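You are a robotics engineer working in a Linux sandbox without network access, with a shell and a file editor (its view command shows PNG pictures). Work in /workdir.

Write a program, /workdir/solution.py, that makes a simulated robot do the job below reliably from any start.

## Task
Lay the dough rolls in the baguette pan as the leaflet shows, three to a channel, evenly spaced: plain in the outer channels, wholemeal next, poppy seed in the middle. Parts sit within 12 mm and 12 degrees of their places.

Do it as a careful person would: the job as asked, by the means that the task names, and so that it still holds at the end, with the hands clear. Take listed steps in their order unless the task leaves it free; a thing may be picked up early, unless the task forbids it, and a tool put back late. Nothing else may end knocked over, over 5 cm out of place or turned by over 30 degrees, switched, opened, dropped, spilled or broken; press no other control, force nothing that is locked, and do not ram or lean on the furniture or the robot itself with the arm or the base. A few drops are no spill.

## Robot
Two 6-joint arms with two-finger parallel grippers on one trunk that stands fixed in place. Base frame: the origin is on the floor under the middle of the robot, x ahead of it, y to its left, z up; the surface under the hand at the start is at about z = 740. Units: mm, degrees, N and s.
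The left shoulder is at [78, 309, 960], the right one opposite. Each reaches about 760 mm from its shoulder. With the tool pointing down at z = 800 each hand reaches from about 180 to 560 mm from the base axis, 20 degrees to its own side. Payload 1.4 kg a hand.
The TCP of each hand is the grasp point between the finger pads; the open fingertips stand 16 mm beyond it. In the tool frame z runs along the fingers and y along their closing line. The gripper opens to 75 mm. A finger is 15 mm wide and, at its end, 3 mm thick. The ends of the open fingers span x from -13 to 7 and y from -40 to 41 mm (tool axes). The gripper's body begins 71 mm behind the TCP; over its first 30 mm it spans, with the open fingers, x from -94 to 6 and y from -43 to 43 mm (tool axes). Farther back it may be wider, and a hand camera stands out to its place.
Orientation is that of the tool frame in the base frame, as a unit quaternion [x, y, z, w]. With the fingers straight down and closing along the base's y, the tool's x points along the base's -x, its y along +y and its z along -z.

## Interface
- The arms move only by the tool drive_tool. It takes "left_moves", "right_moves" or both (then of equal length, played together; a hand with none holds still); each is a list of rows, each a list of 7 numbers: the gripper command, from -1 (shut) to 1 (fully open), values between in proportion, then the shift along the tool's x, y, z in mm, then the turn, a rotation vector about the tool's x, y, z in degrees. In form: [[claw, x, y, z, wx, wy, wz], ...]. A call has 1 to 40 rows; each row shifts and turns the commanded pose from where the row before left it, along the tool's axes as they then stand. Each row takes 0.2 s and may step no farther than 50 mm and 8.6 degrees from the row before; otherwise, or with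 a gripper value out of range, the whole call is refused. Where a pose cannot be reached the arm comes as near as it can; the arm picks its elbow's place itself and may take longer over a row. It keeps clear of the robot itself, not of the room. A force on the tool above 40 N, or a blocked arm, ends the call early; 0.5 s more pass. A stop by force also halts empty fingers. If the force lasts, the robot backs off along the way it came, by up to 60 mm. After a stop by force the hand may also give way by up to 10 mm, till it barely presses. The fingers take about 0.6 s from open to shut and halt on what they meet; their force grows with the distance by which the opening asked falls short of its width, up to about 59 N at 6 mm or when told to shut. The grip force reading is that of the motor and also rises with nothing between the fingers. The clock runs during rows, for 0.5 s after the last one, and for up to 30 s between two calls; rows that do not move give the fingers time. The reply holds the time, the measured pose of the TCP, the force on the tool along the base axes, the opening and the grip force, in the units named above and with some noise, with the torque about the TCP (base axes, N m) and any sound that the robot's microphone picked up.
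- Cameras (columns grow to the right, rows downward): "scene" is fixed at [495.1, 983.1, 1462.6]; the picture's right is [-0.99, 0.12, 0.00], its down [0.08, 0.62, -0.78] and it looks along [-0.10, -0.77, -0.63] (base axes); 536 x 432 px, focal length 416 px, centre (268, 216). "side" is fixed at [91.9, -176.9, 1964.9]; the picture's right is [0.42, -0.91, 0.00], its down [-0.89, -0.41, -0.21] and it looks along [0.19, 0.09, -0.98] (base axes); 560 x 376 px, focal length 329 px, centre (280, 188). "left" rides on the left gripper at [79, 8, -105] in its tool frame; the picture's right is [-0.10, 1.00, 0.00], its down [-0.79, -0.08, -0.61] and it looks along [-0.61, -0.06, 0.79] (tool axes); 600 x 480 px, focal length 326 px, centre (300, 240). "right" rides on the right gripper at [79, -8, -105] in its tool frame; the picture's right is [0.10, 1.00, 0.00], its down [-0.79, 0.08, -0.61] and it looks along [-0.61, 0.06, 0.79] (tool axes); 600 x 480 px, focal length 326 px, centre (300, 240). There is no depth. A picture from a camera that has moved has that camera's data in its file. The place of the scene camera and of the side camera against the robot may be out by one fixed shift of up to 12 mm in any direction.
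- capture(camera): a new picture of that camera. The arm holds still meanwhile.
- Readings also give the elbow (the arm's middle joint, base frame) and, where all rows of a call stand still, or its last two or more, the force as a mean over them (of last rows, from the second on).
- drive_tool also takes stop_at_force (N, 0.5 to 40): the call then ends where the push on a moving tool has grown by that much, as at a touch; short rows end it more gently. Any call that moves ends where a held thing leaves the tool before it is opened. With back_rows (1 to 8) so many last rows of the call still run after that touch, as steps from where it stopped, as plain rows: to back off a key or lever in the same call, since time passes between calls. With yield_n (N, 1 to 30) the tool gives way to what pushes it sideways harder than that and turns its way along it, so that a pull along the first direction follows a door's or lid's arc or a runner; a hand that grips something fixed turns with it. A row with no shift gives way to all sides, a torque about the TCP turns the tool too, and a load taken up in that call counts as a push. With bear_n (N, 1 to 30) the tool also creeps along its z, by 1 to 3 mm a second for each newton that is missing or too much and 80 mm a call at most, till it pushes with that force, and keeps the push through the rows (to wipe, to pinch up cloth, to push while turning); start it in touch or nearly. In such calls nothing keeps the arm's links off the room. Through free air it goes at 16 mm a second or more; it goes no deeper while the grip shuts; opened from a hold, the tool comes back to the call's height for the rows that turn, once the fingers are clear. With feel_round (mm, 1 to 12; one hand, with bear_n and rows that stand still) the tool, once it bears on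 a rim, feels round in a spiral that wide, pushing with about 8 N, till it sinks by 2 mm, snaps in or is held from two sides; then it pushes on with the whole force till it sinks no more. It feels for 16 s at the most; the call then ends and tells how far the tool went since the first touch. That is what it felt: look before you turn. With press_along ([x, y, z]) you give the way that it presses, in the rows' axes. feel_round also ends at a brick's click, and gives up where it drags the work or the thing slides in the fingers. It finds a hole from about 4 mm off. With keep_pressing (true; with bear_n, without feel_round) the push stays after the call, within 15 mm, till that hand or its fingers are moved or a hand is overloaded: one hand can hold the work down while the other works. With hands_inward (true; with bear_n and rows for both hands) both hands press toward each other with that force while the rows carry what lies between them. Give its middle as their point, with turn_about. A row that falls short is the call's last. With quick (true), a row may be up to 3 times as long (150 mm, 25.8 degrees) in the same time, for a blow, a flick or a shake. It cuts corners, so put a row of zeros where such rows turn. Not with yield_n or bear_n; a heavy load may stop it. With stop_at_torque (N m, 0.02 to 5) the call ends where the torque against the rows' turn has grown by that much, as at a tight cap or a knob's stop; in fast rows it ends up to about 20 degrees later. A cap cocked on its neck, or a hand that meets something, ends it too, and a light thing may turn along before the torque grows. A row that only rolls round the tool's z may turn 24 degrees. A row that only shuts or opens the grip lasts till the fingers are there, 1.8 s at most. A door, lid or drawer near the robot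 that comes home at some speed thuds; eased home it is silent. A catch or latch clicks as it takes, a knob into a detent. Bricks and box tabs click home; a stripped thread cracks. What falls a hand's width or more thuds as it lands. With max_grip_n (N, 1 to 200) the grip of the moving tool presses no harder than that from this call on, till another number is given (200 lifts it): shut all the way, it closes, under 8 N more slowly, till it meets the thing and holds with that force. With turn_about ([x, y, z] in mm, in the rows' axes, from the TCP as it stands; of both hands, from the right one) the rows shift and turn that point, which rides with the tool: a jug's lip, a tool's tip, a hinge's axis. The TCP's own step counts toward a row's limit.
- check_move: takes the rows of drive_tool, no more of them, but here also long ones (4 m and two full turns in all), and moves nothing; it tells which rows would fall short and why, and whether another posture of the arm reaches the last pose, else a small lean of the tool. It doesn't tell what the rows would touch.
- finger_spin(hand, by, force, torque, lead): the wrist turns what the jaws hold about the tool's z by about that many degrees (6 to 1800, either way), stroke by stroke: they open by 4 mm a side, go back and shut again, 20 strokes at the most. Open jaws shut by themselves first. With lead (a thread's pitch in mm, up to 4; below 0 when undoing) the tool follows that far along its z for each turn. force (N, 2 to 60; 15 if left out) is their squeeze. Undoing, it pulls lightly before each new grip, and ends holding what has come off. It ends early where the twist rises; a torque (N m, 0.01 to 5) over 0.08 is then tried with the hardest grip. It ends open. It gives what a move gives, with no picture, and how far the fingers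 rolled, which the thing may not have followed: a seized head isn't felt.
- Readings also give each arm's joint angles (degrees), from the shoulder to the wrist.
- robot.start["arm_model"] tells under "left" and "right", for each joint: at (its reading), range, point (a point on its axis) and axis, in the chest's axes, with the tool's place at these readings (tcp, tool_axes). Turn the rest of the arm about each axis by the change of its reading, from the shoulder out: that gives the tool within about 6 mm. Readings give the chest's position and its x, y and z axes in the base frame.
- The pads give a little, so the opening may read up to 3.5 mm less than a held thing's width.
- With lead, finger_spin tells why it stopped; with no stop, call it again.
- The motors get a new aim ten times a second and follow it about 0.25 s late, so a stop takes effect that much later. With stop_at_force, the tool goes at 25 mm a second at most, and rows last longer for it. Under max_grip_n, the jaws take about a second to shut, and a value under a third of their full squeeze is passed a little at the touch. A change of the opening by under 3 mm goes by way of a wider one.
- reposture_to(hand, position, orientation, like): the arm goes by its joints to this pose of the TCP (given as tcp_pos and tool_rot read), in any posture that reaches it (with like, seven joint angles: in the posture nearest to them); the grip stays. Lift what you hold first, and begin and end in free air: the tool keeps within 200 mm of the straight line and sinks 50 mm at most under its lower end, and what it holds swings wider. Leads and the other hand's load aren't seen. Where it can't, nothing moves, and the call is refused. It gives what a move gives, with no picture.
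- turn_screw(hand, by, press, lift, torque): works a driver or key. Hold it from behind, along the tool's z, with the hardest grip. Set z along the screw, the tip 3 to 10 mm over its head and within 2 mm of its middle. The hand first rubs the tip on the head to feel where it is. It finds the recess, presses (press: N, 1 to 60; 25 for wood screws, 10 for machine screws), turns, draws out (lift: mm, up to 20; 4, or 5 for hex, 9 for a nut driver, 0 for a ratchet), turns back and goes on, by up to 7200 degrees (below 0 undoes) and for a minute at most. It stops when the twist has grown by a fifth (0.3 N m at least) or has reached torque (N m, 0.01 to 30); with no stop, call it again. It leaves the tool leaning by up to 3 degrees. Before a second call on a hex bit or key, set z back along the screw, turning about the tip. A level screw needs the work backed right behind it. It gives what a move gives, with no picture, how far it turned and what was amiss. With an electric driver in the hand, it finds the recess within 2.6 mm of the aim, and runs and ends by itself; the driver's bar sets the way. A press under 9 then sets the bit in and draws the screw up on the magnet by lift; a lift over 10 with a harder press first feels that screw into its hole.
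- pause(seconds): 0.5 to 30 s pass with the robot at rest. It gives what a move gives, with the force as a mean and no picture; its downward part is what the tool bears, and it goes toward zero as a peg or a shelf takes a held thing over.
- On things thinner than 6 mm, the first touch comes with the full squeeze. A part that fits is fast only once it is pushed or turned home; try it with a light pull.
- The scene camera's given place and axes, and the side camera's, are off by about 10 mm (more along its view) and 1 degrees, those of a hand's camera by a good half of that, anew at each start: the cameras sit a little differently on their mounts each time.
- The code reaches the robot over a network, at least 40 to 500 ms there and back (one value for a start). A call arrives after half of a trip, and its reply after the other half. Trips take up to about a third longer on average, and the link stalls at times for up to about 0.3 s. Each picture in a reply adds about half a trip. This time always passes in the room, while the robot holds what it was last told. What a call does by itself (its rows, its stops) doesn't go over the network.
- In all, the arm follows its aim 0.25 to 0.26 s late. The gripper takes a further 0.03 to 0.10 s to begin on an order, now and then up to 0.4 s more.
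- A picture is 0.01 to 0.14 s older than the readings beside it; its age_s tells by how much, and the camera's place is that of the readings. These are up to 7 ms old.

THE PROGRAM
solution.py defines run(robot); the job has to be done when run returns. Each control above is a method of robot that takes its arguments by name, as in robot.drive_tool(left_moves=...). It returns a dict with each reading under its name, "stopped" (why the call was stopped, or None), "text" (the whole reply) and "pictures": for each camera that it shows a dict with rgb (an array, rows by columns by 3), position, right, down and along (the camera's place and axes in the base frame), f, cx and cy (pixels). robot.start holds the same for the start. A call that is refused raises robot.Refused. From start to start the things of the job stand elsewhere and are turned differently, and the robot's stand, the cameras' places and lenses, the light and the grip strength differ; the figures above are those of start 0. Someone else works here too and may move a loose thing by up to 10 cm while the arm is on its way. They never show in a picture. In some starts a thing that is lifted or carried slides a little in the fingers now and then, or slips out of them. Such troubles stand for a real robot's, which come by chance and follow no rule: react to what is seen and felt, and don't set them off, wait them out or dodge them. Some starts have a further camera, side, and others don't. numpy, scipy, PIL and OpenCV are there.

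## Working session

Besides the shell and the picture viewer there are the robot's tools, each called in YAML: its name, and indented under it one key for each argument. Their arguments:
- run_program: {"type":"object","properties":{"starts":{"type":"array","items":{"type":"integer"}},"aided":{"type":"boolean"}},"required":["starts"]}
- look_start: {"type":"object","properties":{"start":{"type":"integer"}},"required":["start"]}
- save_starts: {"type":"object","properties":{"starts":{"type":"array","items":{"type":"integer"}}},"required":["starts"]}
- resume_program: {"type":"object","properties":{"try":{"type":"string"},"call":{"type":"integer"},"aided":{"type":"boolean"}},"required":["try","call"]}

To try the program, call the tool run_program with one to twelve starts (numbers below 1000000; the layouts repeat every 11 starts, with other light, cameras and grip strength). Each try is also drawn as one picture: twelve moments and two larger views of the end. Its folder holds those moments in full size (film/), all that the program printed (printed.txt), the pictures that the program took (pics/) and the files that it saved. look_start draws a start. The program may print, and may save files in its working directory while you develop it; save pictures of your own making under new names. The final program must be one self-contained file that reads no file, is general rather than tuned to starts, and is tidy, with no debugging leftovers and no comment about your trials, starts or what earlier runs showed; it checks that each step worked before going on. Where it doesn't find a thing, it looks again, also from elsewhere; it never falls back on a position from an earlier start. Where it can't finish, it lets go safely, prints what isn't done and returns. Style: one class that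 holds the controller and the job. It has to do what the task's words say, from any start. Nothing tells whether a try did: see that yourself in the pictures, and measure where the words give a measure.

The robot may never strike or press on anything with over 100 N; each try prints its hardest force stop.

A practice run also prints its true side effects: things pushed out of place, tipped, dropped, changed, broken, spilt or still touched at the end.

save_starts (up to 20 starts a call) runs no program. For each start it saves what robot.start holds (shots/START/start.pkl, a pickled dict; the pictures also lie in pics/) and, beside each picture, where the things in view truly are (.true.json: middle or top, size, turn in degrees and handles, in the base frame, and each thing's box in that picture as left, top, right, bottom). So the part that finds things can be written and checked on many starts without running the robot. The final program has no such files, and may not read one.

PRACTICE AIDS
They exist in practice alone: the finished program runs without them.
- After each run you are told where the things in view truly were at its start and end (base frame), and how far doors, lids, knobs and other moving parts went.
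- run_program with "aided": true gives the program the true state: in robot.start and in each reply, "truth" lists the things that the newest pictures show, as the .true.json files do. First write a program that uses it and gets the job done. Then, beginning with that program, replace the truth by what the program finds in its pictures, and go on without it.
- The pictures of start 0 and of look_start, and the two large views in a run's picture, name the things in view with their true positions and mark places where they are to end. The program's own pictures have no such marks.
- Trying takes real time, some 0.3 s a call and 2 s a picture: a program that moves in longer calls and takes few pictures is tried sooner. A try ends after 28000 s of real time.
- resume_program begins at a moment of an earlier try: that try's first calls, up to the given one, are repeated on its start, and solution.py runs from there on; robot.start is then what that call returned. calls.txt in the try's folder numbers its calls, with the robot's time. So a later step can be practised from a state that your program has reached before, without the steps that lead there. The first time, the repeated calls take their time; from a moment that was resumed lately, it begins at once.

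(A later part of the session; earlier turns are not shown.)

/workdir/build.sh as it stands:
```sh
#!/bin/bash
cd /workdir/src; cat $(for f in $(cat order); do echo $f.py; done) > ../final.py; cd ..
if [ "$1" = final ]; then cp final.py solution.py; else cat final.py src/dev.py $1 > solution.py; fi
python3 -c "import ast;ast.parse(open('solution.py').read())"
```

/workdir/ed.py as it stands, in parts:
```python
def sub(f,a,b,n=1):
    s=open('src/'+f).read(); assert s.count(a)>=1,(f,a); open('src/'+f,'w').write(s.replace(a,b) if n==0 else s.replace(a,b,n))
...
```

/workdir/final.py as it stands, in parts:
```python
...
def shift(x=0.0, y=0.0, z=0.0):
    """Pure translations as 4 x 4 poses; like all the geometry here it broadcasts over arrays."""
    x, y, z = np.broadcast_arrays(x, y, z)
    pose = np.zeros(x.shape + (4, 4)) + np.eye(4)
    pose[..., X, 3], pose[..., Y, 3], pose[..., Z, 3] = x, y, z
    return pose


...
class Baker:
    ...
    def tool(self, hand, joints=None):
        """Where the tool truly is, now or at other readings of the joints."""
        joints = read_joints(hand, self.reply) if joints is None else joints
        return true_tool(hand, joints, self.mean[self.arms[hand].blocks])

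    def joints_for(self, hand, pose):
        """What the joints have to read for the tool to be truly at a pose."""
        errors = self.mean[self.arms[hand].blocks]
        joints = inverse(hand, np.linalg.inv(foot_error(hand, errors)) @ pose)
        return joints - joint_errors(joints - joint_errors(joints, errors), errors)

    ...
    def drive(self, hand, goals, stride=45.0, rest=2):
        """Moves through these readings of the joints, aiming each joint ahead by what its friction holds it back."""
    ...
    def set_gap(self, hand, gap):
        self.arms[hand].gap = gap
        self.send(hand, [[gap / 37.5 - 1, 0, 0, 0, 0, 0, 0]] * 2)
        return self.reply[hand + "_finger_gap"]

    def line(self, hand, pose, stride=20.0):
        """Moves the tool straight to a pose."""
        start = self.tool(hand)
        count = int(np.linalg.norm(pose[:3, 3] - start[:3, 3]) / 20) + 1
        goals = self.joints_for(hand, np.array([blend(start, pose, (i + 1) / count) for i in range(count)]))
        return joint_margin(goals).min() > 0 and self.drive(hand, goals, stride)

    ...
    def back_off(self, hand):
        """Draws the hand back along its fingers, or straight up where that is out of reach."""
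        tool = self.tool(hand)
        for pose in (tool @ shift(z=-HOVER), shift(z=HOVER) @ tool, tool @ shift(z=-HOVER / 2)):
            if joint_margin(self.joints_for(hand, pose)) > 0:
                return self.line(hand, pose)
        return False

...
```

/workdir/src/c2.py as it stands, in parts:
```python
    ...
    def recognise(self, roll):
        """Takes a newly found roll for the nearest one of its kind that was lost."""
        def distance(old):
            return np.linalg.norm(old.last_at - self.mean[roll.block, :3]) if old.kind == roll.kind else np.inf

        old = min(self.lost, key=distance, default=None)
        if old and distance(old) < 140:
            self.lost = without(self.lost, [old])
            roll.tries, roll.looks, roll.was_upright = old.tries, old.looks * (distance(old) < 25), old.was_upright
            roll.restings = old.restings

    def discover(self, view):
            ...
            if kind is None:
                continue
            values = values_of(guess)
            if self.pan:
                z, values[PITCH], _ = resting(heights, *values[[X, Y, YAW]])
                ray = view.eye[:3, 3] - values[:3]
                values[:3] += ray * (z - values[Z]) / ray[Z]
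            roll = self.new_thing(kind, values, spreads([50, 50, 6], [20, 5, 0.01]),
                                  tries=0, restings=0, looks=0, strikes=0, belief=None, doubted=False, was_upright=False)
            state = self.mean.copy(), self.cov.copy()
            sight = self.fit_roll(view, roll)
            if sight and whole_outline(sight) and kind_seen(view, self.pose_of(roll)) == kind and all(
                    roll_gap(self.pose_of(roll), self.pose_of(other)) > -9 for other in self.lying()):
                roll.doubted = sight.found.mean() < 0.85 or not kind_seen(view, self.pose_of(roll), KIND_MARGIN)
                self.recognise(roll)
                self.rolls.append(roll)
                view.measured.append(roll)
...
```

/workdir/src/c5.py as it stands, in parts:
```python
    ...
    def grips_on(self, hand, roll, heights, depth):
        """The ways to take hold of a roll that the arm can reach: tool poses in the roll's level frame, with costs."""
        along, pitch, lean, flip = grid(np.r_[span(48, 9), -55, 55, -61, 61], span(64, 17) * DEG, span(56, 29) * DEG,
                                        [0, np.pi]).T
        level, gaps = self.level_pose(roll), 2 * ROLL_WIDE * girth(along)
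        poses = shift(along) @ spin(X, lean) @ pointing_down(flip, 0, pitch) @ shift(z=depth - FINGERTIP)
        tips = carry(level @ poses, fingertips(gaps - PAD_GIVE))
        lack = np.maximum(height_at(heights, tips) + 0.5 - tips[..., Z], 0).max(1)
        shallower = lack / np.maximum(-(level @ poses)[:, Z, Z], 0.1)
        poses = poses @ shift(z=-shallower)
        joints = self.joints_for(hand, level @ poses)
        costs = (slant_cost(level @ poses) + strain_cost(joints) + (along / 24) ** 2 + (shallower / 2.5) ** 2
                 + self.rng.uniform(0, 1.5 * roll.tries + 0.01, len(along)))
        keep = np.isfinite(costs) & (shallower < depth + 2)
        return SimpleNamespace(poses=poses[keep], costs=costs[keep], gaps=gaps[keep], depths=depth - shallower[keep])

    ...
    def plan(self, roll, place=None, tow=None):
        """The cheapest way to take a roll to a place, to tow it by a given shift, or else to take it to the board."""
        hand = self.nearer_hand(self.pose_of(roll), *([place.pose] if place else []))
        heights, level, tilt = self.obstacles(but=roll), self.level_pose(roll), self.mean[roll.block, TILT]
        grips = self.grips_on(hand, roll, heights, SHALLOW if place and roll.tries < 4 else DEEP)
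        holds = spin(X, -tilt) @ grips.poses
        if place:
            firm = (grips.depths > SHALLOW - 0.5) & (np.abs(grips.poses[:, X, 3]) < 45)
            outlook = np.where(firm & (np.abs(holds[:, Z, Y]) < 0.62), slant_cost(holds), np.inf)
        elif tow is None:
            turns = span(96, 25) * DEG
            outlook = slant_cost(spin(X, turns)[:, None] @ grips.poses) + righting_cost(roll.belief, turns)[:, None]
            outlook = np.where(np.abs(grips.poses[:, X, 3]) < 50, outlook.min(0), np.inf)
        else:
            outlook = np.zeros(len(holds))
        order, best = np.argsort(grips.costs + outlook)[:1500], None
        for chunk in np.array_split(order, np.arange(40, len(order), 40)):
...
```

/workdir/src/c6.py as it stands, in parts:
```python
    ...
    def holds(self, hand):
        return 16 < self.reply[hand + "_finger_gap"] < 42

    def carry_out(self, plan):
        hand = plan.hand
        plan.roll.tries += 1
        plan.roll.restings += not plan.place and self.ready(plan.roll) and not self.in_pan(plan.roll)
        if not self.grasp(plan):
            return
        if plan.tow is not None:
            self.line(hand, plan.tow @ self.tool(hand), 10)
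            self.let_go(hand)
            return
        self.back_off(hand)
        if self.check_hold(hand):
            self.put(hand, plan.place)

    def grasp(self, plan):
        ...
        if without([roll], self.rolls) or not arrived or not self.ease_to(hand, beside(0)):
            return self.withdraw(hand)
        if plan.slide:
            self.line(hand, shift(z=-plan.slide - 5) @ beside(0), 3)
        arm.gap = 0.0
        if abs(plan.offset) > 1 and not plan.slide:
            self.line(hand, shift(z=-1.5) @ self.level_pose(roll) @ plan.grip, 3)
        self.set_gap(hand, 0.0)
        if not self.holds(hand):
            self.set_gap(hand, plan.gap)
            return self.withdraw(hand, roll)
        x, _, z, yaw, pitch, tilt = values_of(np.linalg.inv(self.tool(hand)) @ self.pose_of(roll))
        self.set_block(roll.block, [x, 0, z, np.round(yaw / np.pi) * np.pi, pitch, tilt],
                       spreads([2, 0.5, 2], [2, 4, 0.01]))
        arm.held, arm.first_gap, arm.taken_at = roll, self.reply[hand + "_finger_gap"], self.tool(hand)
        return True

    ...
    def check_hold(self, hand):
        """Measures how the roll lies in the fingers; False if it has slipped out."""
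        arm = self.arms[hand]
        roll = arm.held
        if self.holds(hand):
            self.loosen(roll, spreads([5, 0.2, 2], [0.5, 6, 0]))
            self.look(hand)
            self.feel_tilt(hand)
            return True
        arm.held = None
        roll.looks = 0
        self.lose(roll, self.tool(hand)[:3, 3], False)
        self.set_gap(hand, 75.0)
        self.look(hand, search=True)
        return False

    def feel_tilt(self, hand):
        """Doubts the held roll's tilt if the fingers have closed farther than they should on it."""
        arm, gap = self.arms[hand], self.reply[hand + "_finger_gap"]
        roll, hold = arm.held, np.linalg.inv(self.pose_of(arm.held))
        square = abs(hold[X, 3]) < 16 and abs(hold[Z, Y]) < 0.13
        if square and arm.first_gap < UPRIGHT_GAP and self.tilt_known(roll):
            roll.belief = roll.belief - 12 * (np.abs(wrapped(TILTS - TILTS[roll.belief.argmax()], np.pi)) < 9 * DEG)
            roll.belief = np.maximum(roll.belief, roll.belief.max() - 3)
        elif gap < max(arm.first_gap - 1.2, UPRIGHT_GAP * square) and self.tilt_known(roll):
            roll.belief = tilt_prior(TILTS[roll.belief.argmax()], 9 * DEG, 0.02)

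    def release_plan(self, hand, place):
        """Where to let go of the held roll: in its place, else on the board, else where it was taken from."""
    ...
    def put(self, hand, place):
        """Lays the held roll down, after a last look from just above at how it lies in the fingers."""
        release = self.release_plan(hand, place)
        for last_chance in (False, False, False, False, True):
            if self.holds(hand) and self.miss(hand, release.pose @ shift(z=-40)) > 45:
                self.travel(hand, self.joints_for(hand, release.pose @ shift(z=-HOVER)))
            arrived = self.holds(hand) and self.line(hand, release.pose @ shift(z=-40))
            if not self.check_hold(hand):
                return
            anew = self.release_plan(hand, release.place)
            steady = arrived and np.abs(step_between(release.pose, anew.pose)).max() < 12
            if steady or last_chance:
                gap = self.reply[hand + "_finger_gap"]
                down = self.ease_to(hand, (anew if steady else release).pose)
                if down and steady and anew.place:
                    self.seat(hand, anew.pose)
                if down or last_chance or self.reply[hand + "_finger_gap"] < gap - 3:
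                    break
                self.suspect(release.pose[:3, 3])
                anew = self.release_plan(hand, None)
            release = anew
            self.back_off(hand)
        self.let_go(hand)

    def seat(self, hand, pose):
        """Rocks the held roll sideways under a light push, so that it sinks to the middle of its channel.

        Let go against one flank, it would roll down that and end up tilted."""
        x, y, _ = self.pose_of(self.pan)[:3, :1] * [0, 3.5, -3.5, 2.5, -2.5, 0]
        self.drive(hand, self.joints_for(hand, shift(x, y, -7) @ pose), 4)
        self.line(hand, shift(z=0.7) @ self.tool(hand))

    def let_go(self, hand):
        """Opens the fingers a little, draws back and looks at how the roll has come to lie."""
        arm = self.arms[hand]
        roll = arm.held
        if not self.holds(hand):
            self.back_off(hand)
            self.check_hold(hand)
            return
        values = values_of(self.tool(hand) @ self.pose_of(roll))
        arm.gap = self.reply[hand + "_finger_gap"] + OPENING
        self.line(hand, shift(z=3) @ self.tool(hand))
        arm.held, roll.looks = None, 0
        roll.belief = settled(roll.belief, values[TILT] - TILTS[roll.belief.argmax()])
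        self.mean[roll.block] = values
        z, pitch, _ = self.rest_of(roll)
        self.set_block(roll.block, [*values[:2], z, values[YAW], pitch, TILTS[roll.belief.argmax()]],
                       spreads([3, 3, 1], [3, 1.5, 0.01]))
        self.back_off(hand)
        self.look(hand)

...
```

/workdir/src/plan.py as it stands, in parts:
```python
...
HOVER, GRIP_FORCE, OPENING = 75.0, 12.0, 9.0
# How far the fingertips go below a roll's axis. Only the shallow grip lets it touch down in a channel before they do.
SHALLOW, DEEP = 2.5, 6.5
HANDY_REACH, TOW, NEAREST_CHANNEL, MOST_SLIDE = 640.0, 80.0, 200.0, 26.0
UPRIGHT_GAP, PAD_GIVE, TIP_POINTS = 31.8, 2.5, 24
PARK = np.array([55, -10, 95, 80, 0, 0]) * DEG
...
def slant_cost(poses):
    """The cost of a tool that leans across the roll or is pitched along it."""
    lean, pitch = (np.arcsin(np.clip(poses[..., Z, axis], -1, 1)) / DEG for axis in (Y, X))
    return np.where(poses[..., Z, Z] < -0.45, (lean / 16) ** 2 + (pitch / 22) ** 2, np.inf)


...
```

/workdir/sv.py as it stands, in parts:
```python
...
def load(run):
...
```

```bash
cd /workdir && cat src/dev.py; cat ed.py; cat sm.py; cat fin.py
```

```text
# ======== development harness
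import pickle as _pickle, time as _time, traceback as _tb
np.set_printoptions(precision=1, suppress=True, linewidth=200)
TRACE = []; LIMIT = [260]
class Enough(BaseException): pass
class Logged:
    def __init__(self, robot):
        self._r = robot; self.Refused = robot.Refused; self.start = robot.start; self.log = [('start', {}, robot.start)]
        self.truth = robot.start.get('truth', []); self.pics = 0
    def __getattr__(self, name):
        def call(**kw):
            try: r = getattr(self._r, name)(**kw)
            except self.Refused as e:
                self.log.append((name, kw, {'refused': str(e)})); TRACE.append(f'   REFUSED {name} {e}'); raise
            self.log.append((name, kw, {**r, 'pictures': {c: {**p, 'rgb': None} for c, p in r.get('pictures', {}).items()}}))
            if self.pics > LIMIT[0]: raise Enough()
            if name == 'capture': self.truth = r.get('truth', []); self.pics += 1
            if r.get('stopped') or 'out of reach' in r['text']:
                TRACE.append(f"   STOP call {len(self.log)-1} {r['stopped']} " + ' '.join(l for l in r['text'].split('\n') if 'reach' in l)[:200])
            elif 'sound' in r['text'] or 'heard' in r['text']:
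                TRACE.append('   SOUND ' + ' '.join(l for l in r['text'].split('\n') if 'sound' in l or 'heard' in l)[:100])
            return r
        return call
def _axis(t): return np.array(t['centre'], float) - [0, 0, 1.7 * np.cos(t['tilt'] * DEG)]
def _vs(B, roll):
    arm = [h for h, a in B.arms.items() if a.held is roll]
    pose = (B.tool(arm[0]) if arm else np.eye(4)) @ B.pose_of(roll); m = values_of(pose)
    tilt = '' if roll.belief is None else f' t{m[5]/DEG:.0f}({chance_near(roll.belief, TILTS[roll.belief.argmax()], 9*DEG):.2f})'
    s = f'{roll.kind[:2]}{m[:3].round()} y{m[3]/DEG:.0f} p{m[4]/DEG:.0f}{tilt}'
    T = [t for t in B.robot.truth if 'roll' in t['name']]
    if T:
        t = min(T, key=lambda t: np.linalg.norm(_axis(t) - m[:3]))
        s += f" |err{m[:3]-_axis(t)} y{wrapped(m[3]-t['yaw']*DEG, np.pi)/DEG:.0f} T{t['tilt']}"
    return s
def _say(B, text): TRACE.append(f"{B.reply['time']:6.1f} c{len(B.robot.log)-1} p{B.robot.pics} {text}")
def _wrap(name, before=None, after=None):
    f = getattr(Baker, name, None)
    if f is None: return
    def g(self, *a, **k):
        if before: before(self, *a, **k)
        t0 = _time.process_time(); r = f(self, *a, **k); self.took = _time.process_time() - t0
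        if after: after(self, r, *a, **k)
        return r
    setattr(Baker, name, g)
def _map(B, r, *a):
    if not r: return _say(B, 'map failed')
    p = [t for t in B.robot.start.get('truth', []) if 'pan' in t['name']]
    _say(B, f'map pan {B.mean[B.pan.block,:2]} y{B.mean[B.pan.block,3]/DEG:.1f} true {p[0]["centre"] if p else ""} rolls {len(B.rolls)}')
def _tool(B, hand):
    t = B.tool(hand); return f'{t[:3,3]} lean{np.arcsin(t[Z,Y])/DEG:.0f} pitch{np.arcsin(t[Z,X])/DEG:.0f}'
def _step(B, s, *a):
    if not s: _say(B, f'no step ({B.took:.0f}s); rolls {len(B.rolls)} todo {[p.number for p in B.still_to_do()[1]]}')
    elif not s.hand: _say(B, f'STUDY {_vs(B, s.roll)} ({B.took:.0f}s)')
    else:
        g = B.level_pose(s.roll) @ s.grip
        _say(B, f"PLAN {s.hand} {_vs(B, s.roll)} -> {s.place.number if s.place else 'board' if s.tow is None else 'tow'} try{s.roll.tries} cost{s.cost:.1f} s{s.grip[X,3]:.0f} lean{np.arcsin(g[Z,Y])/DEG:.0f} pitch{np.arcsin(g[Z,X])/DEG:.0f} depth{s.depth:.1f} gap{s.gap:.0f} ({B.took:.0f}s)")
def _look(B, view, hand, *a, **k):
    S = getattr(view, 'sights', []); near = min(B.rolls, key=lambda r: -1 if r is B.arms[hand].held else 1e9 if any(r is x.held for x in B.arms.values()) else np.linalg.norm(B.mean[r.block,:3] - B.tool(hand)[:3,3]), default=None)
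    f = ' '.join(f'{s.thing.kind[:2]}{s.found.mean()*100:.0f}' + ('?' if getattr(s.thing, 'doubted', 0) else '') + ('*' if s.thing is near else '') for s in S)
    _say(B, f"  look {hand[0]} n{len(B.rolls)} [{f}] {_vs(B, near) if near else ''}")
def _forget(B, t):
    if any(t is r for r in B.rolls) and B.pan: _say(B, f'  forget {_vs(B, t)}')
_wrap('map_table', after=_map); _wrap('next_step', after=_step); _wrap('look', after=_look); _wrap('forget', before=_forget)
_wrap('ease_to', after=lambda B, r, hand, pose, *a, **k: _say(B, f"  ease {r} miss{B.tool(hand)[:3,3]-pose[:3,3]} {_tool(B, hand)} F{np.array(B.reply[hand+'_force'])}"))
_wrap('set_gap', after=lambda B, r, hand, gap: _say(B, f"  gap {gap:.0f} -> {r}"))
_wrap('grasp', after=lambda B, r, plan: _say(B, f"  pick {r} gap {B.reply[plan.hand+'_finger_gap']}"))
_wrap('seek_rolls', before=lambda B: _say(B, 'seek'))
_wrap('slide_pan', after=lambda B, r, *a: _say(B, f'slid {a} pan {B.mean[B.pan.block,:2]} y{B.mean[B.pan.block,3]/DEG:.1f} true {[(t["name"], t["centre"], t["yaw"]) for t in B.robot.truth if "roll" not in t["name"]]}'))
def _modes(b):
    c = chances(b); out = []
    for _ in range(3):
        i = np.argmax([c[np.abs(wrapped(TILTS - t)) < 13 * DEG].sum() + c[j] for j, t in enumerate(TILTS)]); m = np.abs(wrapped(TILTS - TILTS[i])) < 13 * DEG
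        if c[m].sum() > 0.02: out.append(f'{TILTS[i]/DEG:.0f}:{c[m].sum():.2f}')
        c = c * ~m
    return ' '.join(out)
def _studied(B, r, roll):
    if without([roll], B.rolls): return
    e = (np.linalg.inv(B.level_pose(roll)) @ B.last_view.eye)[:3, 3]; s = [s for s in B.last_view.sights if s.thing is roll]
    _say(B, f"  studied from {np.arctan2(-e[1], e[2])/DEG:.0f} r{np.linalg.norm(e):.0f} found {s[0].found.mean() if s else 0:.2f} share {s[0].share if s else 0:.2f} -> {_modes(roll.belief)} | {_vs(B, roll).split('|')[-1]}")
_wrap('study', after=_studied)
def _guard(name):
    f = getattr(Baker, name)
    def g(self, *a):
        try: return f(self, *a)
        except Exception: TRACE.append(_tb.format_exc()); raise
    setattr(Baker, name, g)
for _n in ('survey', 'make_room', 'fill_pan', 'clear_away'): _guard(_n)
def _true_roll(B, p): return min((t for t in B.reply.get('truth', []) if 'roll' in t['name']), key=lambda t: np.linalg.norm(np.array(t['centre']) - p), default=None)
def _state(B, hand, tag):
    t = _true_roll(B, B.tool(hand)[:3, 3])
    if t: _say(B, f"  {tag} T{t['tilt']} at {t['centre']} tool {B.tool(hand)[:3,3]} F{np.array(B.reply[hand+'_force'])}")
_wrap('seat', before=lambda B, hand, pose: _state(B, hand, 'seat0'), after=lambda B, r, hand, pose: _state(B, hand, 'seat1'))
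_wrap('drive', after=lambda B, r, hand, goals, *a, **k: _state(B, hand, 'pressed') if a == (4,) else None)
_wrap('back_off', before=lambda B, hand: _state(B, hand, 'back') if not B.arms[hand].held else None)
_wrap('inspect', before=lambda B: _say(B, 'inspect'))
def _table(B):
    out = []; pan = getattr(B.robot, 'true_pan', None)
    for place in B.places():
        R = [r for r in B.rolls if np.linalg.norm((B.pose_of(r) - place.pose)[:2, 3]) < 40]
        if R: out.append(f"{place.number}:{(B.pose_of(R[0]) - place.pose)[:2, 3]}")
    _say(B, 'estimated offsets ' + ' '.join(out))
def run(robot):
    L = Logged(robot); B = Baker(L); run.B = B
    try: B.run()
    except Enough: print('picture limit')
    except Exception: TRACE.append(_tb.format_exc()); print(_tb.format_exc()[-900:])
    if B.pan: _table(B)
    if type(robot).__name__ != 'Replay':
        _pickle.dump(L.log, open('log.pkl', 'wb')); open('trace.txt', 'w').write('\n'.join(TRACE) + '\n')
def sub(f,a,b,n=1):
    s=open('src/'+f).read(); assert s.count(a)>=1,(f,a); open('src/'+f,'w').write(s.replace(a,b) if n==0 else s.replace(a,b,n))
def cut(f,start,end,new):
    s=open('src/'+f).read(); i=s.index(start); j=s.index(end,i+1) if end else len(s); open('src/'+f,'w').write(s[:i]+new+s[j:])
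"""sm.py RUN... : outcome of runs"""
import pickle,sys,glob,re,numpy as np
from tr import split
for run in sorted(sum((glob.glob(f'runs/{a}*') for a in sys.argv[1:]),[])):
    T=open(run+'/trace.txt').read().split('\n'); print('==',run,T[-2][:18],'plans',sum('PLAN' in l for l in T),'studies',sum('STUDY' in l for l in T),'seeks',sum(' seek' in l for l in T),'forget',sum('forget' in l for l in T),open(run+'/printed.txt').read().strip()[-200:])
    out=[]
    for l in T:
        l=re.sub(r'\s+',' ',l).replace('[ ','[').replace('. ',' ').replace('.]',']')
        l=re.sub(r'^ ?[\d.]+ (c\d+) p\d+',r'\1',l); l=re.sub(r' \(\d+s\)','',l)
        if re.search('PLAN',l) and re.search('board|try[1-9]',l) or re.search('STOP|SOUND|REFUSED|forget|ease False|pick False|no step|Error|map |slid',l): out.append(l[:170].replace('; the commanded pose is now the measured one',''))
    print('\n'.join(out[:45]))
"""fin.py RUN... : last true state of each roll in the pan (aided runs)"""
exec(open('off.py').read())
rows=[]
for run in sorted(sum((glob.glob(f'runs/{a}*') for a in sys.argv[1:]),[])):
    if not os.path.exists(run+'/trace.txt'): continue
    L=pickle.load(open(run+'/log.pkl','rb')); last={}; pan=None
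    for n,k,r in L:
        for t in r.get('truth',[]):
            if 'pan' in t['name']: pan=t
        for t in r.get('truth',[]):
            if 'roll' in t['name'] and pan:
                d=np.array(t['centre'])-pan['centre']
                if abs(d[1])<290 and abs(d[0])<200 and t['centre'][2]<765: last[round(d[0]/78),round(d[1]/190)]=((d[0]+39)%78-39,t['tilt'],t['centre'][2],(t['yaw']-pan['yaw']+90)%180-90,(d[1]+95)%190-95)
    rows+=last.values(); print(run,len(last),'tilts',sorted(v[1] for v in last.values()))
A=np.array(rows); print(len(A))
for a in sorted(set(np.round(A[:,0]))): print(a, sorted(A[np.round(A[:,0])==a,1].astype(int).tolist()))
print('yaw',np.percentile(np.abs(A[:,3]),[50,90,100]),'along',np.percentile(np.abs(A[:,4]),[50,90,100]))
```

```bash
cd /workdir && cat > e32.py <<'E'
from ed import *
sub('plan.py','''# How far the fingertips go below a roll's axis. Only the shallow grip lets it touch down in a channel before they do.
SHALLOW, DEEP = 2.5, 6.5''','''# How far the fingertips go below a roll's axis. Only the shallow grip lets it touch down in a channel before they do.
SHALLOW, DEEP = -1.2, 6.5''')
sub('plan.py','UPRIGHT_GAP, PAD_GIVE, TIP_POINTS = 31.8, 2.5, 24','UPRIGHT_GAP, PAD_GIVE, TIP_POINTS = 30.8, 2.5, 24')
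sub('c5.py','(shallower < depth + 2)','(depth - shallower > SHALLOW - 0.6)')
sub('c5.py','SHALLOW if place and roll.tries < 4 else DEEP)','min(SHALLOW + 1.5 * roll.slips, DEEP) if place else DEEP)')
sub('c5.py','''            firm = (grips.depths > SHALLOW - 0.5) & (np.abs(grips.poses[:, X, 3]) < 45)
            outlook = np.where(firm & (np.abs(holds[:, Z, Y]) < 0.62), slant_cost(holds), np.inf)''','''            fitting = (np.abs(grips.poses[:, X, 3]) < 45) & (np.abs(holds[:, Z, Y]) < 0.62)
            outlook = np.where(fitting, slant_cost(holds), np.inf)''')
sub('c2.py','roll.restings = old.restings','roll.restings, roll.slips = old.restings, old.slips')
sub('c2.py','''tries=0, restings=0, looks=0, strikes=0, belief=None, doubted=False, was_upright=False)''','''tries=0, slips=0, restings=0, looks=0, strikes=0,
                                  belief=None, doubted=False, was_upright=False)''')
sub('c6.py','''        if not self.holds(hand):
            self.set_gap(hand, plan.gap)''','''        if not self.holds(hand):
            roll.slips += 1
            self.set_gap(hand, plan.gap)''')
sub('c6.py','''        arm.held = None
        roll.looks = 0
''','''        arm.held, roll.looks, roll.slips = None, 0, roll.slips + 1
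''')
sub('c6.py','arm.first_gap - 1.2','arm.first_gap - 0.7')
sub('c6.py','''        release = self.release_plan(hand, place)
        for last''','''        release, seated = self.release_plan(hand, place), False
        for last''')
sub('c6.py','''                if down and steady and anew.place:
                    self.seat(hand, anew.pose)
''','''                seated = down and steady and anew.place and self.seat(hand, anew.pose)
''')
sub('c6.py','''            self.back_off(hand)
        self.let_go(hand)
''','''            self.back_off(hand)
        self.let_go(hand, seated)
''')
sub('c6.py','''        self.drive(hand, self.joints_for(hand, shift(x, y, -7) @ pose), 4)
        self.line(hand, shift(z=0.7) @ self.tool(hand))

    def let_go(self, hand):''','''        return self.drive(hand, self.joints_for(hand, shift(x, y, -5) @ pose), 4)

    def let_go(self, hand, seated=False):''')
sub('c6.py','''        arm.gap = self.reply[hand + "_finger_gap"] + OPENING
''','''        gap = self.reply[hand + "_finger_gap"]
        if seated:
            self.set_gap(hand, gap + 5)
        arm.gap = gap + OPENING
''')
E
python3 e32.py && ./build.sh && ls shots | head -50 | tr '\n' ' '; ls shots/0; python3 - <<'E'
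import json,glob
f=sorted(glob.glob('/workdir/shots/8/*.true.json')+glob.glob('/workdir/shots/8/pics/*.true.json'));print(f)
d=json.load(open(f[-1]));print(json.dumps(d)[:1500])
E
```

```text
0 1 10 1007 11 12 13 14 15 16 17 18 19 2 20 20010 21 3 333331 4 4242 5 500001 6 7 777 8 9 99999 pics
start.pkl
['/workdir/shots/8/pics/000_left.true.json', '/workdir/shots/8/pics/000_right.true.json', '/workdir/shots/8/pics/000_scene.true.json', '/workdir/shots/8/pics/000_side.true.json']
{"time_s": 0.0, "things": [{"name": "five channel baguette pan", "centre": [430.0, 95.0, 757.0], "size": [602.0, 410.0, 34.0], "yaw": -90.0, "tilt": 0, "foot_top_z": [740.0, 774.0], "box": [224, 100, 381, 263]}, {"name": "plain dough roll", "centre": [261.0, 525.0, 767.0], "size": [160.0, 34.0, 30.0], "yaw": 79.0, "tilt": 1, "foot_top_z": [752.0, 782.0], "box": [315, 79, 335, 95]}, {"name": "poppy seed dough roll", "centre": [339.0, 500.0, 767.0], "size": [160.0, 34.0, 30.0], "yaw": -88.0, "tilt": 1, "foot_top_z": [752.0, 782.0], "box": [329, 84, 349, 111]}, {"name": "wholemeal dough roll", "centre": [397.0, 538.0, 767.0], "size": [160.0, 34.0, 30.0], "yaw": -91.0, "tilt": 1, "foot_top_z": [752.0, 782.0], "box": [344, 85, 364, 111]}, {"name": "plain dough roll", "centre": [459.0, 524.0, 767.0], "size": [160.0, 34.0, 30.0], "yaw": -91.0, "tilt": 1, "foot_top_z": [752.0, 782.0], "box": [353, 95, 374, 121]}, {"name": "wholemeal dough roll", "centre": [514.0, 528.0, 767.0], "size": [160.0, 34.0, 30.0], "yaw": -92.0, "tilt": 1, "foot_top_z": [752.0, 782.0], "box": [364, 101, 385, 127]}, {"name": "wholemeal dough roll", "centre": [763.0, 471.0, 756.0], "size": [160.0, 34.0, 30.0], "yaw": 106.0, "tilt": 31, "foot_top_z": [729.0, 783.0], "box": [408, 140, 420, 171]}, {"name": "plain dough roll", "centre":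 [631.0, 529.0, 767.0], "size": [160.0, 34.0, 30.0], "yaw": -92.0, "tilt": 1, "foot_top_z": [752.0, 782.0], "box": [386, 115, 407, 141]}, {"name": "poppy seed dough roll", "centre": 
```

```bash
cd /workdir && cat > lay.py <<'E'
import json,glob,numpy as np,cv2
tiles=[]
for k in range(11):
    T={}
    for f in sorted(glob.glob(f'shots/{k}/pics/*.true.json')):
        for t in json.load(open(f))['things']: T[t['name'],tuple(np.round(np.array(t['centre'])/8))]=t
    S=0.5; im=np.full((int(750*S),int(1500*S),3),255,np.uint8)
    def px(p): p=np.array(p,float); return np.stack([(750-p[...,1])*S,(880-p[...,0])*S],-1).astype(np.int32)
    for s in (1,-1):
        for r,c in ((640,(200,200,200)),(700,(150,150,255))): cv2.circle(im,tuple(px([60,s*300]).tolist()),int(r*S),c,1)
    out=[]
    for t in T.values():
        c,s=np.cos(np.radians(t['yaw'])),np.sin(np.radians(t['yaw'])); a,b=t['size'][0]/2,t['size'][1]/2
        P=np.array([[a,b],[a,-b],[-a,-b],[-a,b]])@np.array([[c,s],[-s,c]])+t['centre'][:2]
        roll='roll' in t['name']
        cv2.polylines(im,[px(P)],True,(0,0,0) if not roll else (0,0,255) if t['tilt']>10 else (0,140,0),1)
        if roll:
            sh=np.array([60,300*np.sign(t['centre'][1])]); v=np.array(t['centre'][:2])-sh; d=np.linalg.norm(v)
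            if t['centre'][2]<762 or d>600: out.append(f"{t['name'][:2]}{t['centre']} d{d:.0f} rel{(t['yaw']-np.degrees(np.arctan2(v[1],v[0]))+90)%180-90:.0f} T{t['tilt']}")
        elif k in(0,8): print(t['name'],t['centre'],t['size'],t['yaw'])
    cv2.putText(im,str(k),(10,30),0,1,(0,0,0),2); tiles.append(im); print(k,'; '.join(out))
tiles.append(tiles[0]*0+255)
cv2.imwrite('lay.png',np.vstack([np.hstack(tiles[i:i+3]) for i in range(0,12,3)]))
E
python3 lay.py
```

```text
five channel baguette pan [380.0, -5.0, 757.0] [602.0, 410.0, 34.0] -90.0
0 wh[727.0, 319.0, 756.0] d667 rel65 T31; po[664.0, 514.0, 767.0] d641 rel-85 T1; wh[654.0, -407.0, 767.0] d604 rel-41 T1
1 pl[758.0, 391.0, 756.0] d704 rel14 T31; po[753.0, 596.0, 762.0] d754 rel-6 T12; wh[726.0, -346.0, 766.0] d668 rel13 T13
2 pl[665.0, 553.0, 767.0] d656 rel64 T1; po[739.0, 366.0, 756.0] d682 rel24 T31
3 wh[666.0, 326.0, 756.0] d607 rel12 T31; wh[683.0, 465.0, 755.0] d644 rel83 T1; wh[675.0, -294.0, 755.0] d615 rel-54 T3
4 po[706.0, 468.0, 761.0] d667 rel9 T21; wh[676.0, -319.0, 755.0] d616 rel-89 T1
5 wh[742.0, 440.0, 756.0] d696 rel85 T31; po[651.0, 507.0, 767.0] d626 rel69 T1
6 po[756.0, 384.0, 759.0] d701 rel-43 T62; wh[709.0, -418.0, 752.0] d660 rel-59 T143
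7 po[699.0, 538.0, 756.0] d682 rel66 T21; pl[747.0, -332.0, 752.0] d688 rel88 T143
five channel baguette pan [430.0, 95.0, 757.0] [602.0, 410.0, 34.0] -90.0
8 wh[763.0, 471.0, 756.0] d723 rel-88 T31; pl[631.0, 529.0, 767.0] d615 rel66 T1; po[689.0, 525.0, 767.0] d668 rel68 T1; po[702.0, -423.0, 767.0] d654 rel-64 T1
9 pl[692.0, 491.0, 762.0] d660 rel-45 T16; po[716.0, 366.0, 759.0] d659 rel-27 T14
10 wh[669.0, 421.0, 767.0] d621 rel73 T1; wh[767.0, 439.0, 756.0] d721 rel89 T31; po[763.0, 244.0, 759.0] d705 rel-16 T26; po[774.0, -457.0, 752.0] d731 rel-50 T143; wh[630.0, -496.0, 767.0] d603 rel-70 T1
```

View /workdir/lay.png

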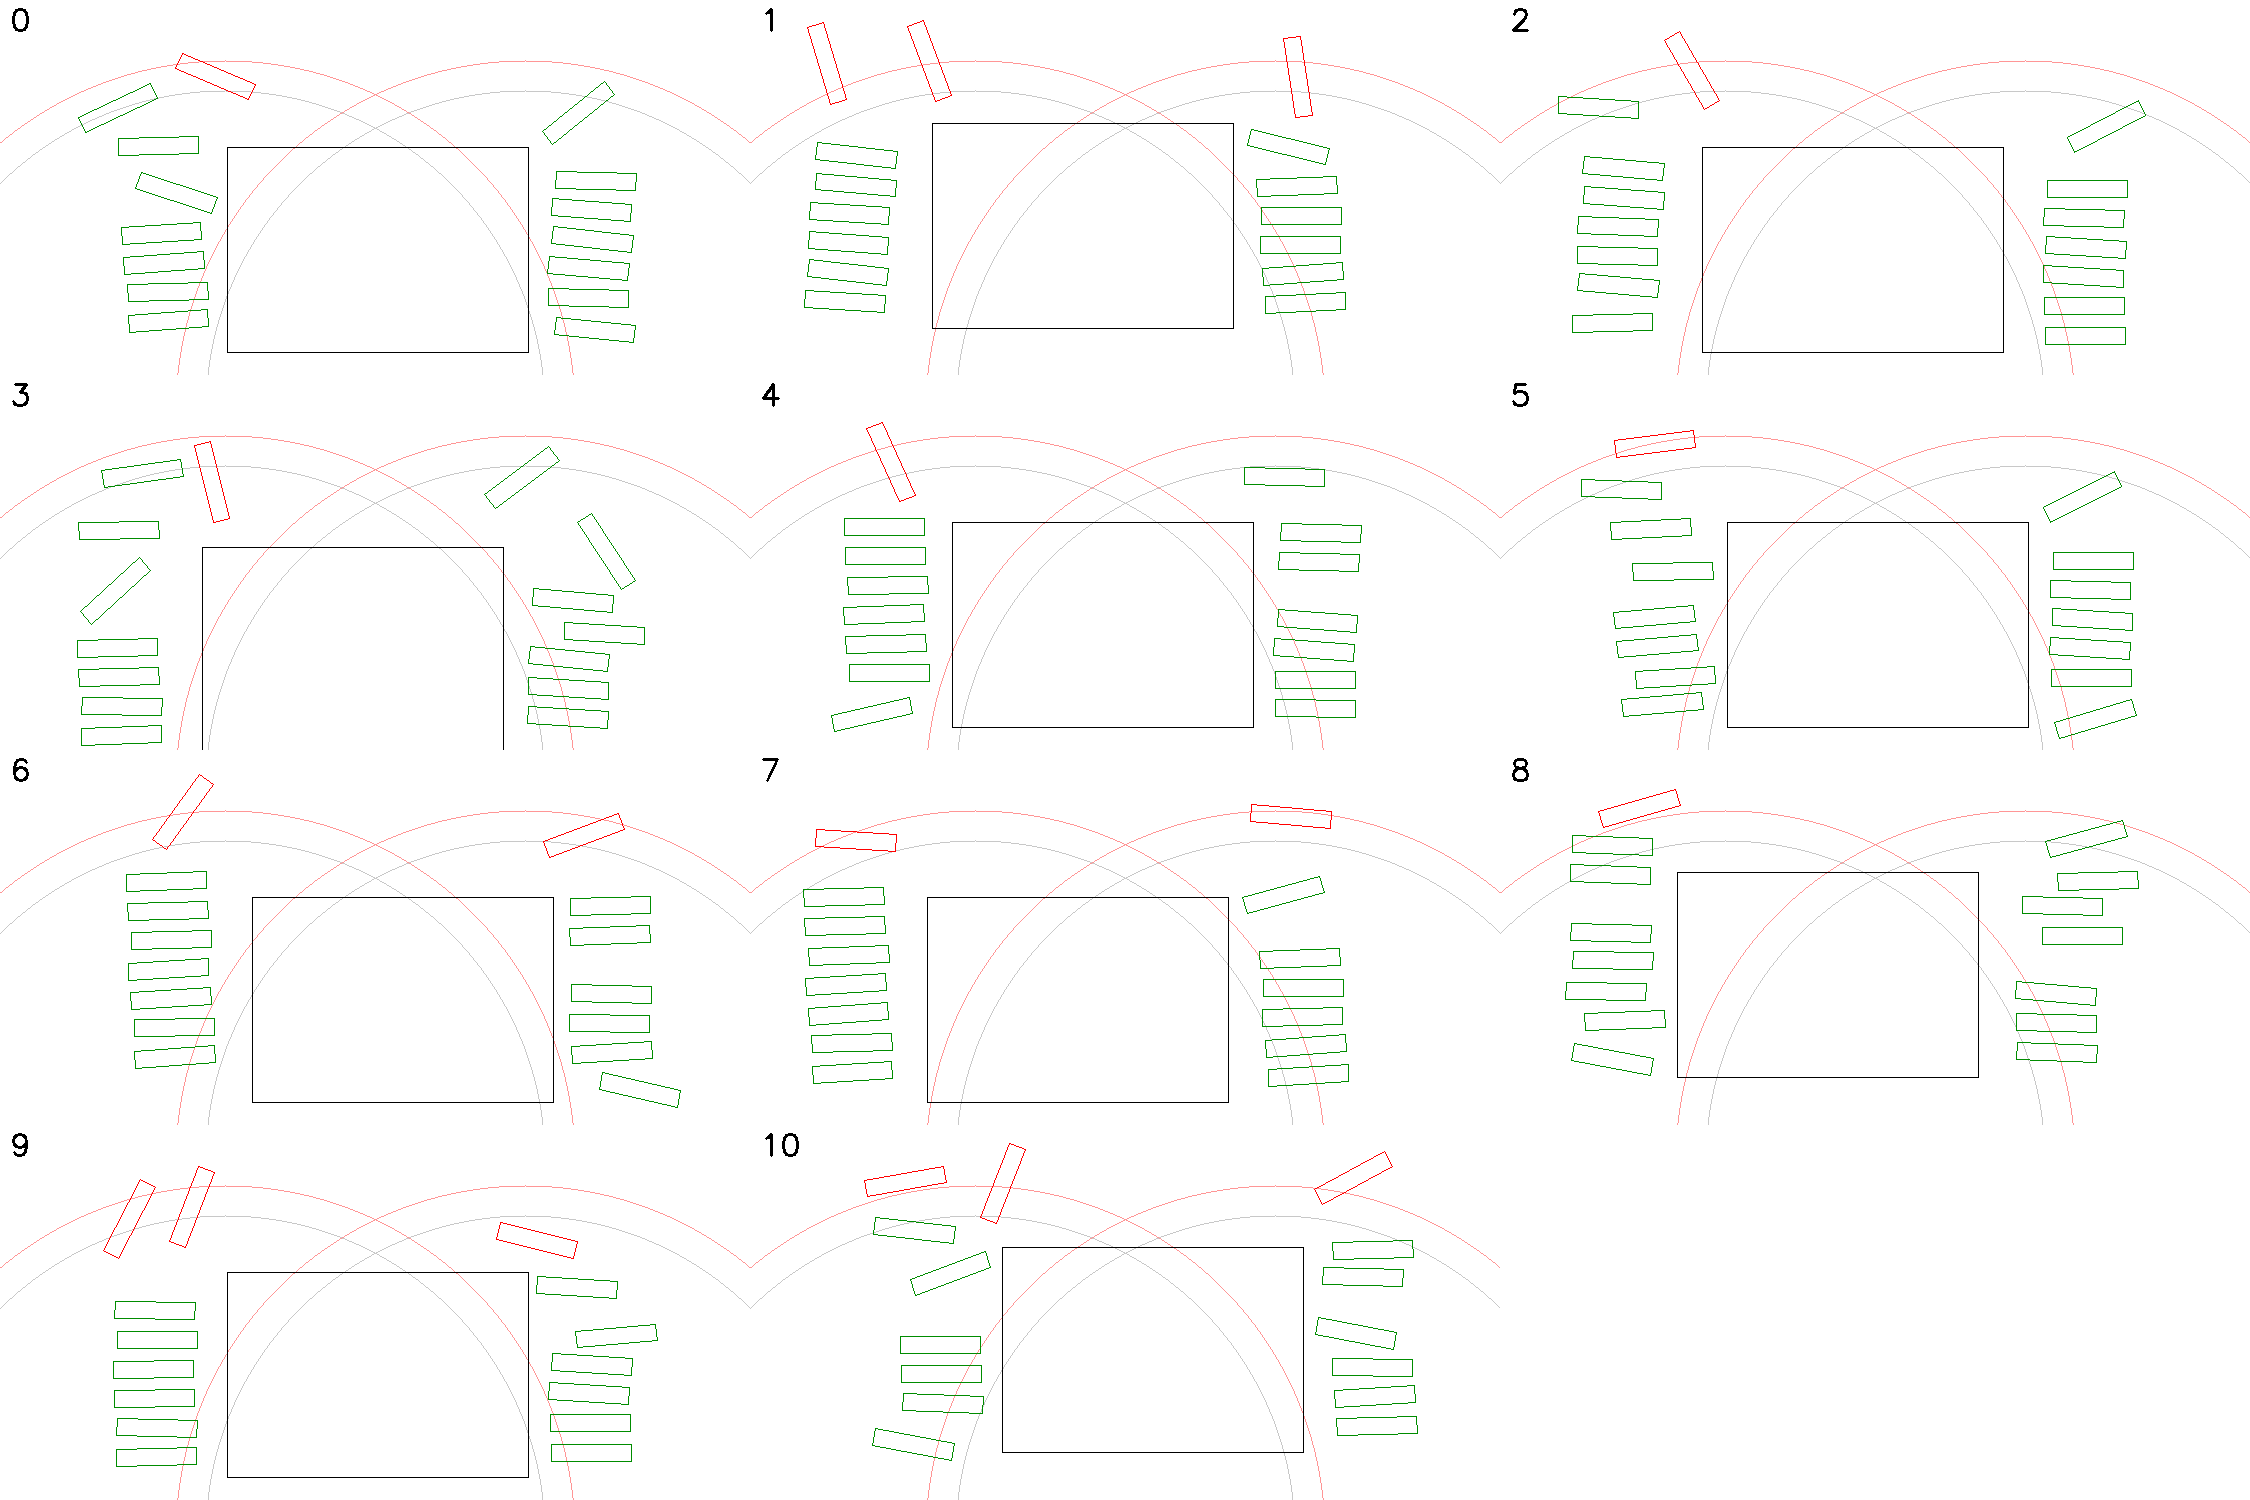

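```bash
cd /workdir && head -5 runs/029_start29/trace.txt | cut -c1-250; grep -n "PLAN\|STUDY\|forget\|no step\|pick False\|ease False" runs/029_start29/trace.txt | grep -v "try0 cost[0-9]\.[0-9] " | cut -c1-200 | sed 's/  */ /g' | head -50
```

```text
  41.7 c26 p12 map failed
 101.3 c52 p24 map pan [376.8  93.7] y0.1 true [380.0, 95.0, 757.0] rolls 9
 101.3 c52 p24 seek
 122.5 c55 p25   look l n11 [fi78 po100 wh97 wh94 pa100 bo55] pl[233. 543. 767.] y94 p0 t0(0.40) |err[-1.7 -2.3  1.3] y-0 T1
 122.5 c55 p25 seek
19: 169.8 c73 p32 STUDY pl[584. 562. 766.] y92 p-0 t0(0.41) |err[-2.1 0.3 0.4] y0 T1 (0s)
22: 175.5 c75 p33 STUDY pl[584. 562. 765.] y92 p-0 t0(0.66) |err[-2.1 0.4 0.1] y0 T1 (0s)
53: 274.1 c124 p44 STUDY pl[408. 557. 766.] y94 p0 t-0(0.67) |err[-2.7 -0.6 0.5] y-0 T1 (0s)
98: 416.6 c195 p60 STUDY wh[ 522. -458. 758.] y8 p-7 t56(0.87) |err[ 116.7 -100.9 -7.2] y-82 T1 (0s)
99: 420.7 c197 p61 forget wh[ 522. -460. 756.] y6 p-5 t56(0.87) |err[ 117.1 -102.9 -9.8] y-84 T1
109: 446.8 c210 p64 pick False gap 54.7
152: 575.5 c275 p79 STUDY po[695. 538. 754.] y86 p2 t0(0.73) |err[-4.3 0.2 -0.6] y-0 T21 (0s)
155: 585.4 c278 p80 PLAN left wh[531. 560. 766.] y92 p0 t0(1.00) |err[-3.2 0.2 0.4] y-0 T1 -> 9 try1 cost2.0 s-14 lean-8 pitch-8 depth2.5 gap55 (1s)
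180: 660.8 c319 p90 STUDY wh[ 431. -356. 766.] y152 p0 t0(0.49) |err[-0.8 -0.3 0.4] y0 T1 (1s)
183: 666.0 c321 p91 STUDY wh[ 432. -357. 766.] y152 p0 t0(0.77) |err[-0.5 -0.6 0.3] y0 T1 (1s)
186: 673.4 c323 p92 STUDY wh[ 432. -357. 766.] y152 p0 t0(0.86) |err[-0.5 -0.5 0.3] y0 T1 (1s)
189: 677.8 c325 p93 PLAN right wh[ 431. -356. 766.] y152 p0 t0(0.95) |err[-0.5 -0.4 0.3] y0 T1 -> 10 try1 cost2.6 s0 lean4 pitch-0 depth2.5 gap55 (1s)
206: 738.8 c356 p100 ease False miss[-6.3 0.5 -4.9] [ 581.7 -315.3 774.2] lean3 pitch-8 F[ 2.8 0. -1.8]
209: 740.8 c358 p101 pick False gap 54.7
210: 740.8 c358 p101 PLAN right wh[ 589. -317. 766.] y105 p0 t0(1.00) |err[-0.6 -0.3 0.5] y0 T1 -> 11 try1 cost3.2 s2 lean4 pitch-8 depth2.5 gap55 (1s)
224: 782.9 c379 p106 STUDY pl[233. 544. 766.] y94 p-0 t-0(0.79) |err[-2.2 -0.5 0.3] y0 T1 (1s)
227: 793.6 c382 p107 PLAN left po[697. 539. 753.] y86 p2 t28(0.92) |err[-2.3 0.8 -1. ] y-0 T21 -> tow try0 cost44.7 s59 lean40 pitch4 depth2.7 gap41 (1s)
230: 814.1 c390 p109 ease False miss[4.4 1.7 6.6] [700.4 600. 771.3] lean41 pitch4 F[ 7.1 4.7 -1.6]
233: 817.3 c392 p110 pick False gap 42.0
262: 900.5 c434 p120 no step (1s); rolls 14 todo [8, 14]
265: 907.0 c436 p121 no step (1s); rolls 14 todo [8, 14]
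268: 911.4 c438 p122 STUDY pl[ 747. -332. 754.] y84 p-0 t0(0.25) |err[0.4 0.1 0.7] y-1 T143 (1s)
271: 916.9 c440 p123 PLAN right pl[ 749. -330. 752.] y84 p-0 t0(0.47) |err[ 2. 1.8 -0.9] y-1 T143 -> board try0 cost34.8 s0 lean40 pitch0 depth0.5 gap54 (1s)
272: 921.7 c442 p124 forget pl[ 748. -332. 752.] y85 p-1 t0(0.47) |err[ 1.4 -0.4 -1.1] y-0 T143
274: 921.7 c442 p124 pick False gap 54.1
275: 921.7 c442 p124 no step (1s); rolls 15 todo [8, 14]
282: 954.3 c456 p129 no step (1s); rolls 15 todo [8, 14]
```

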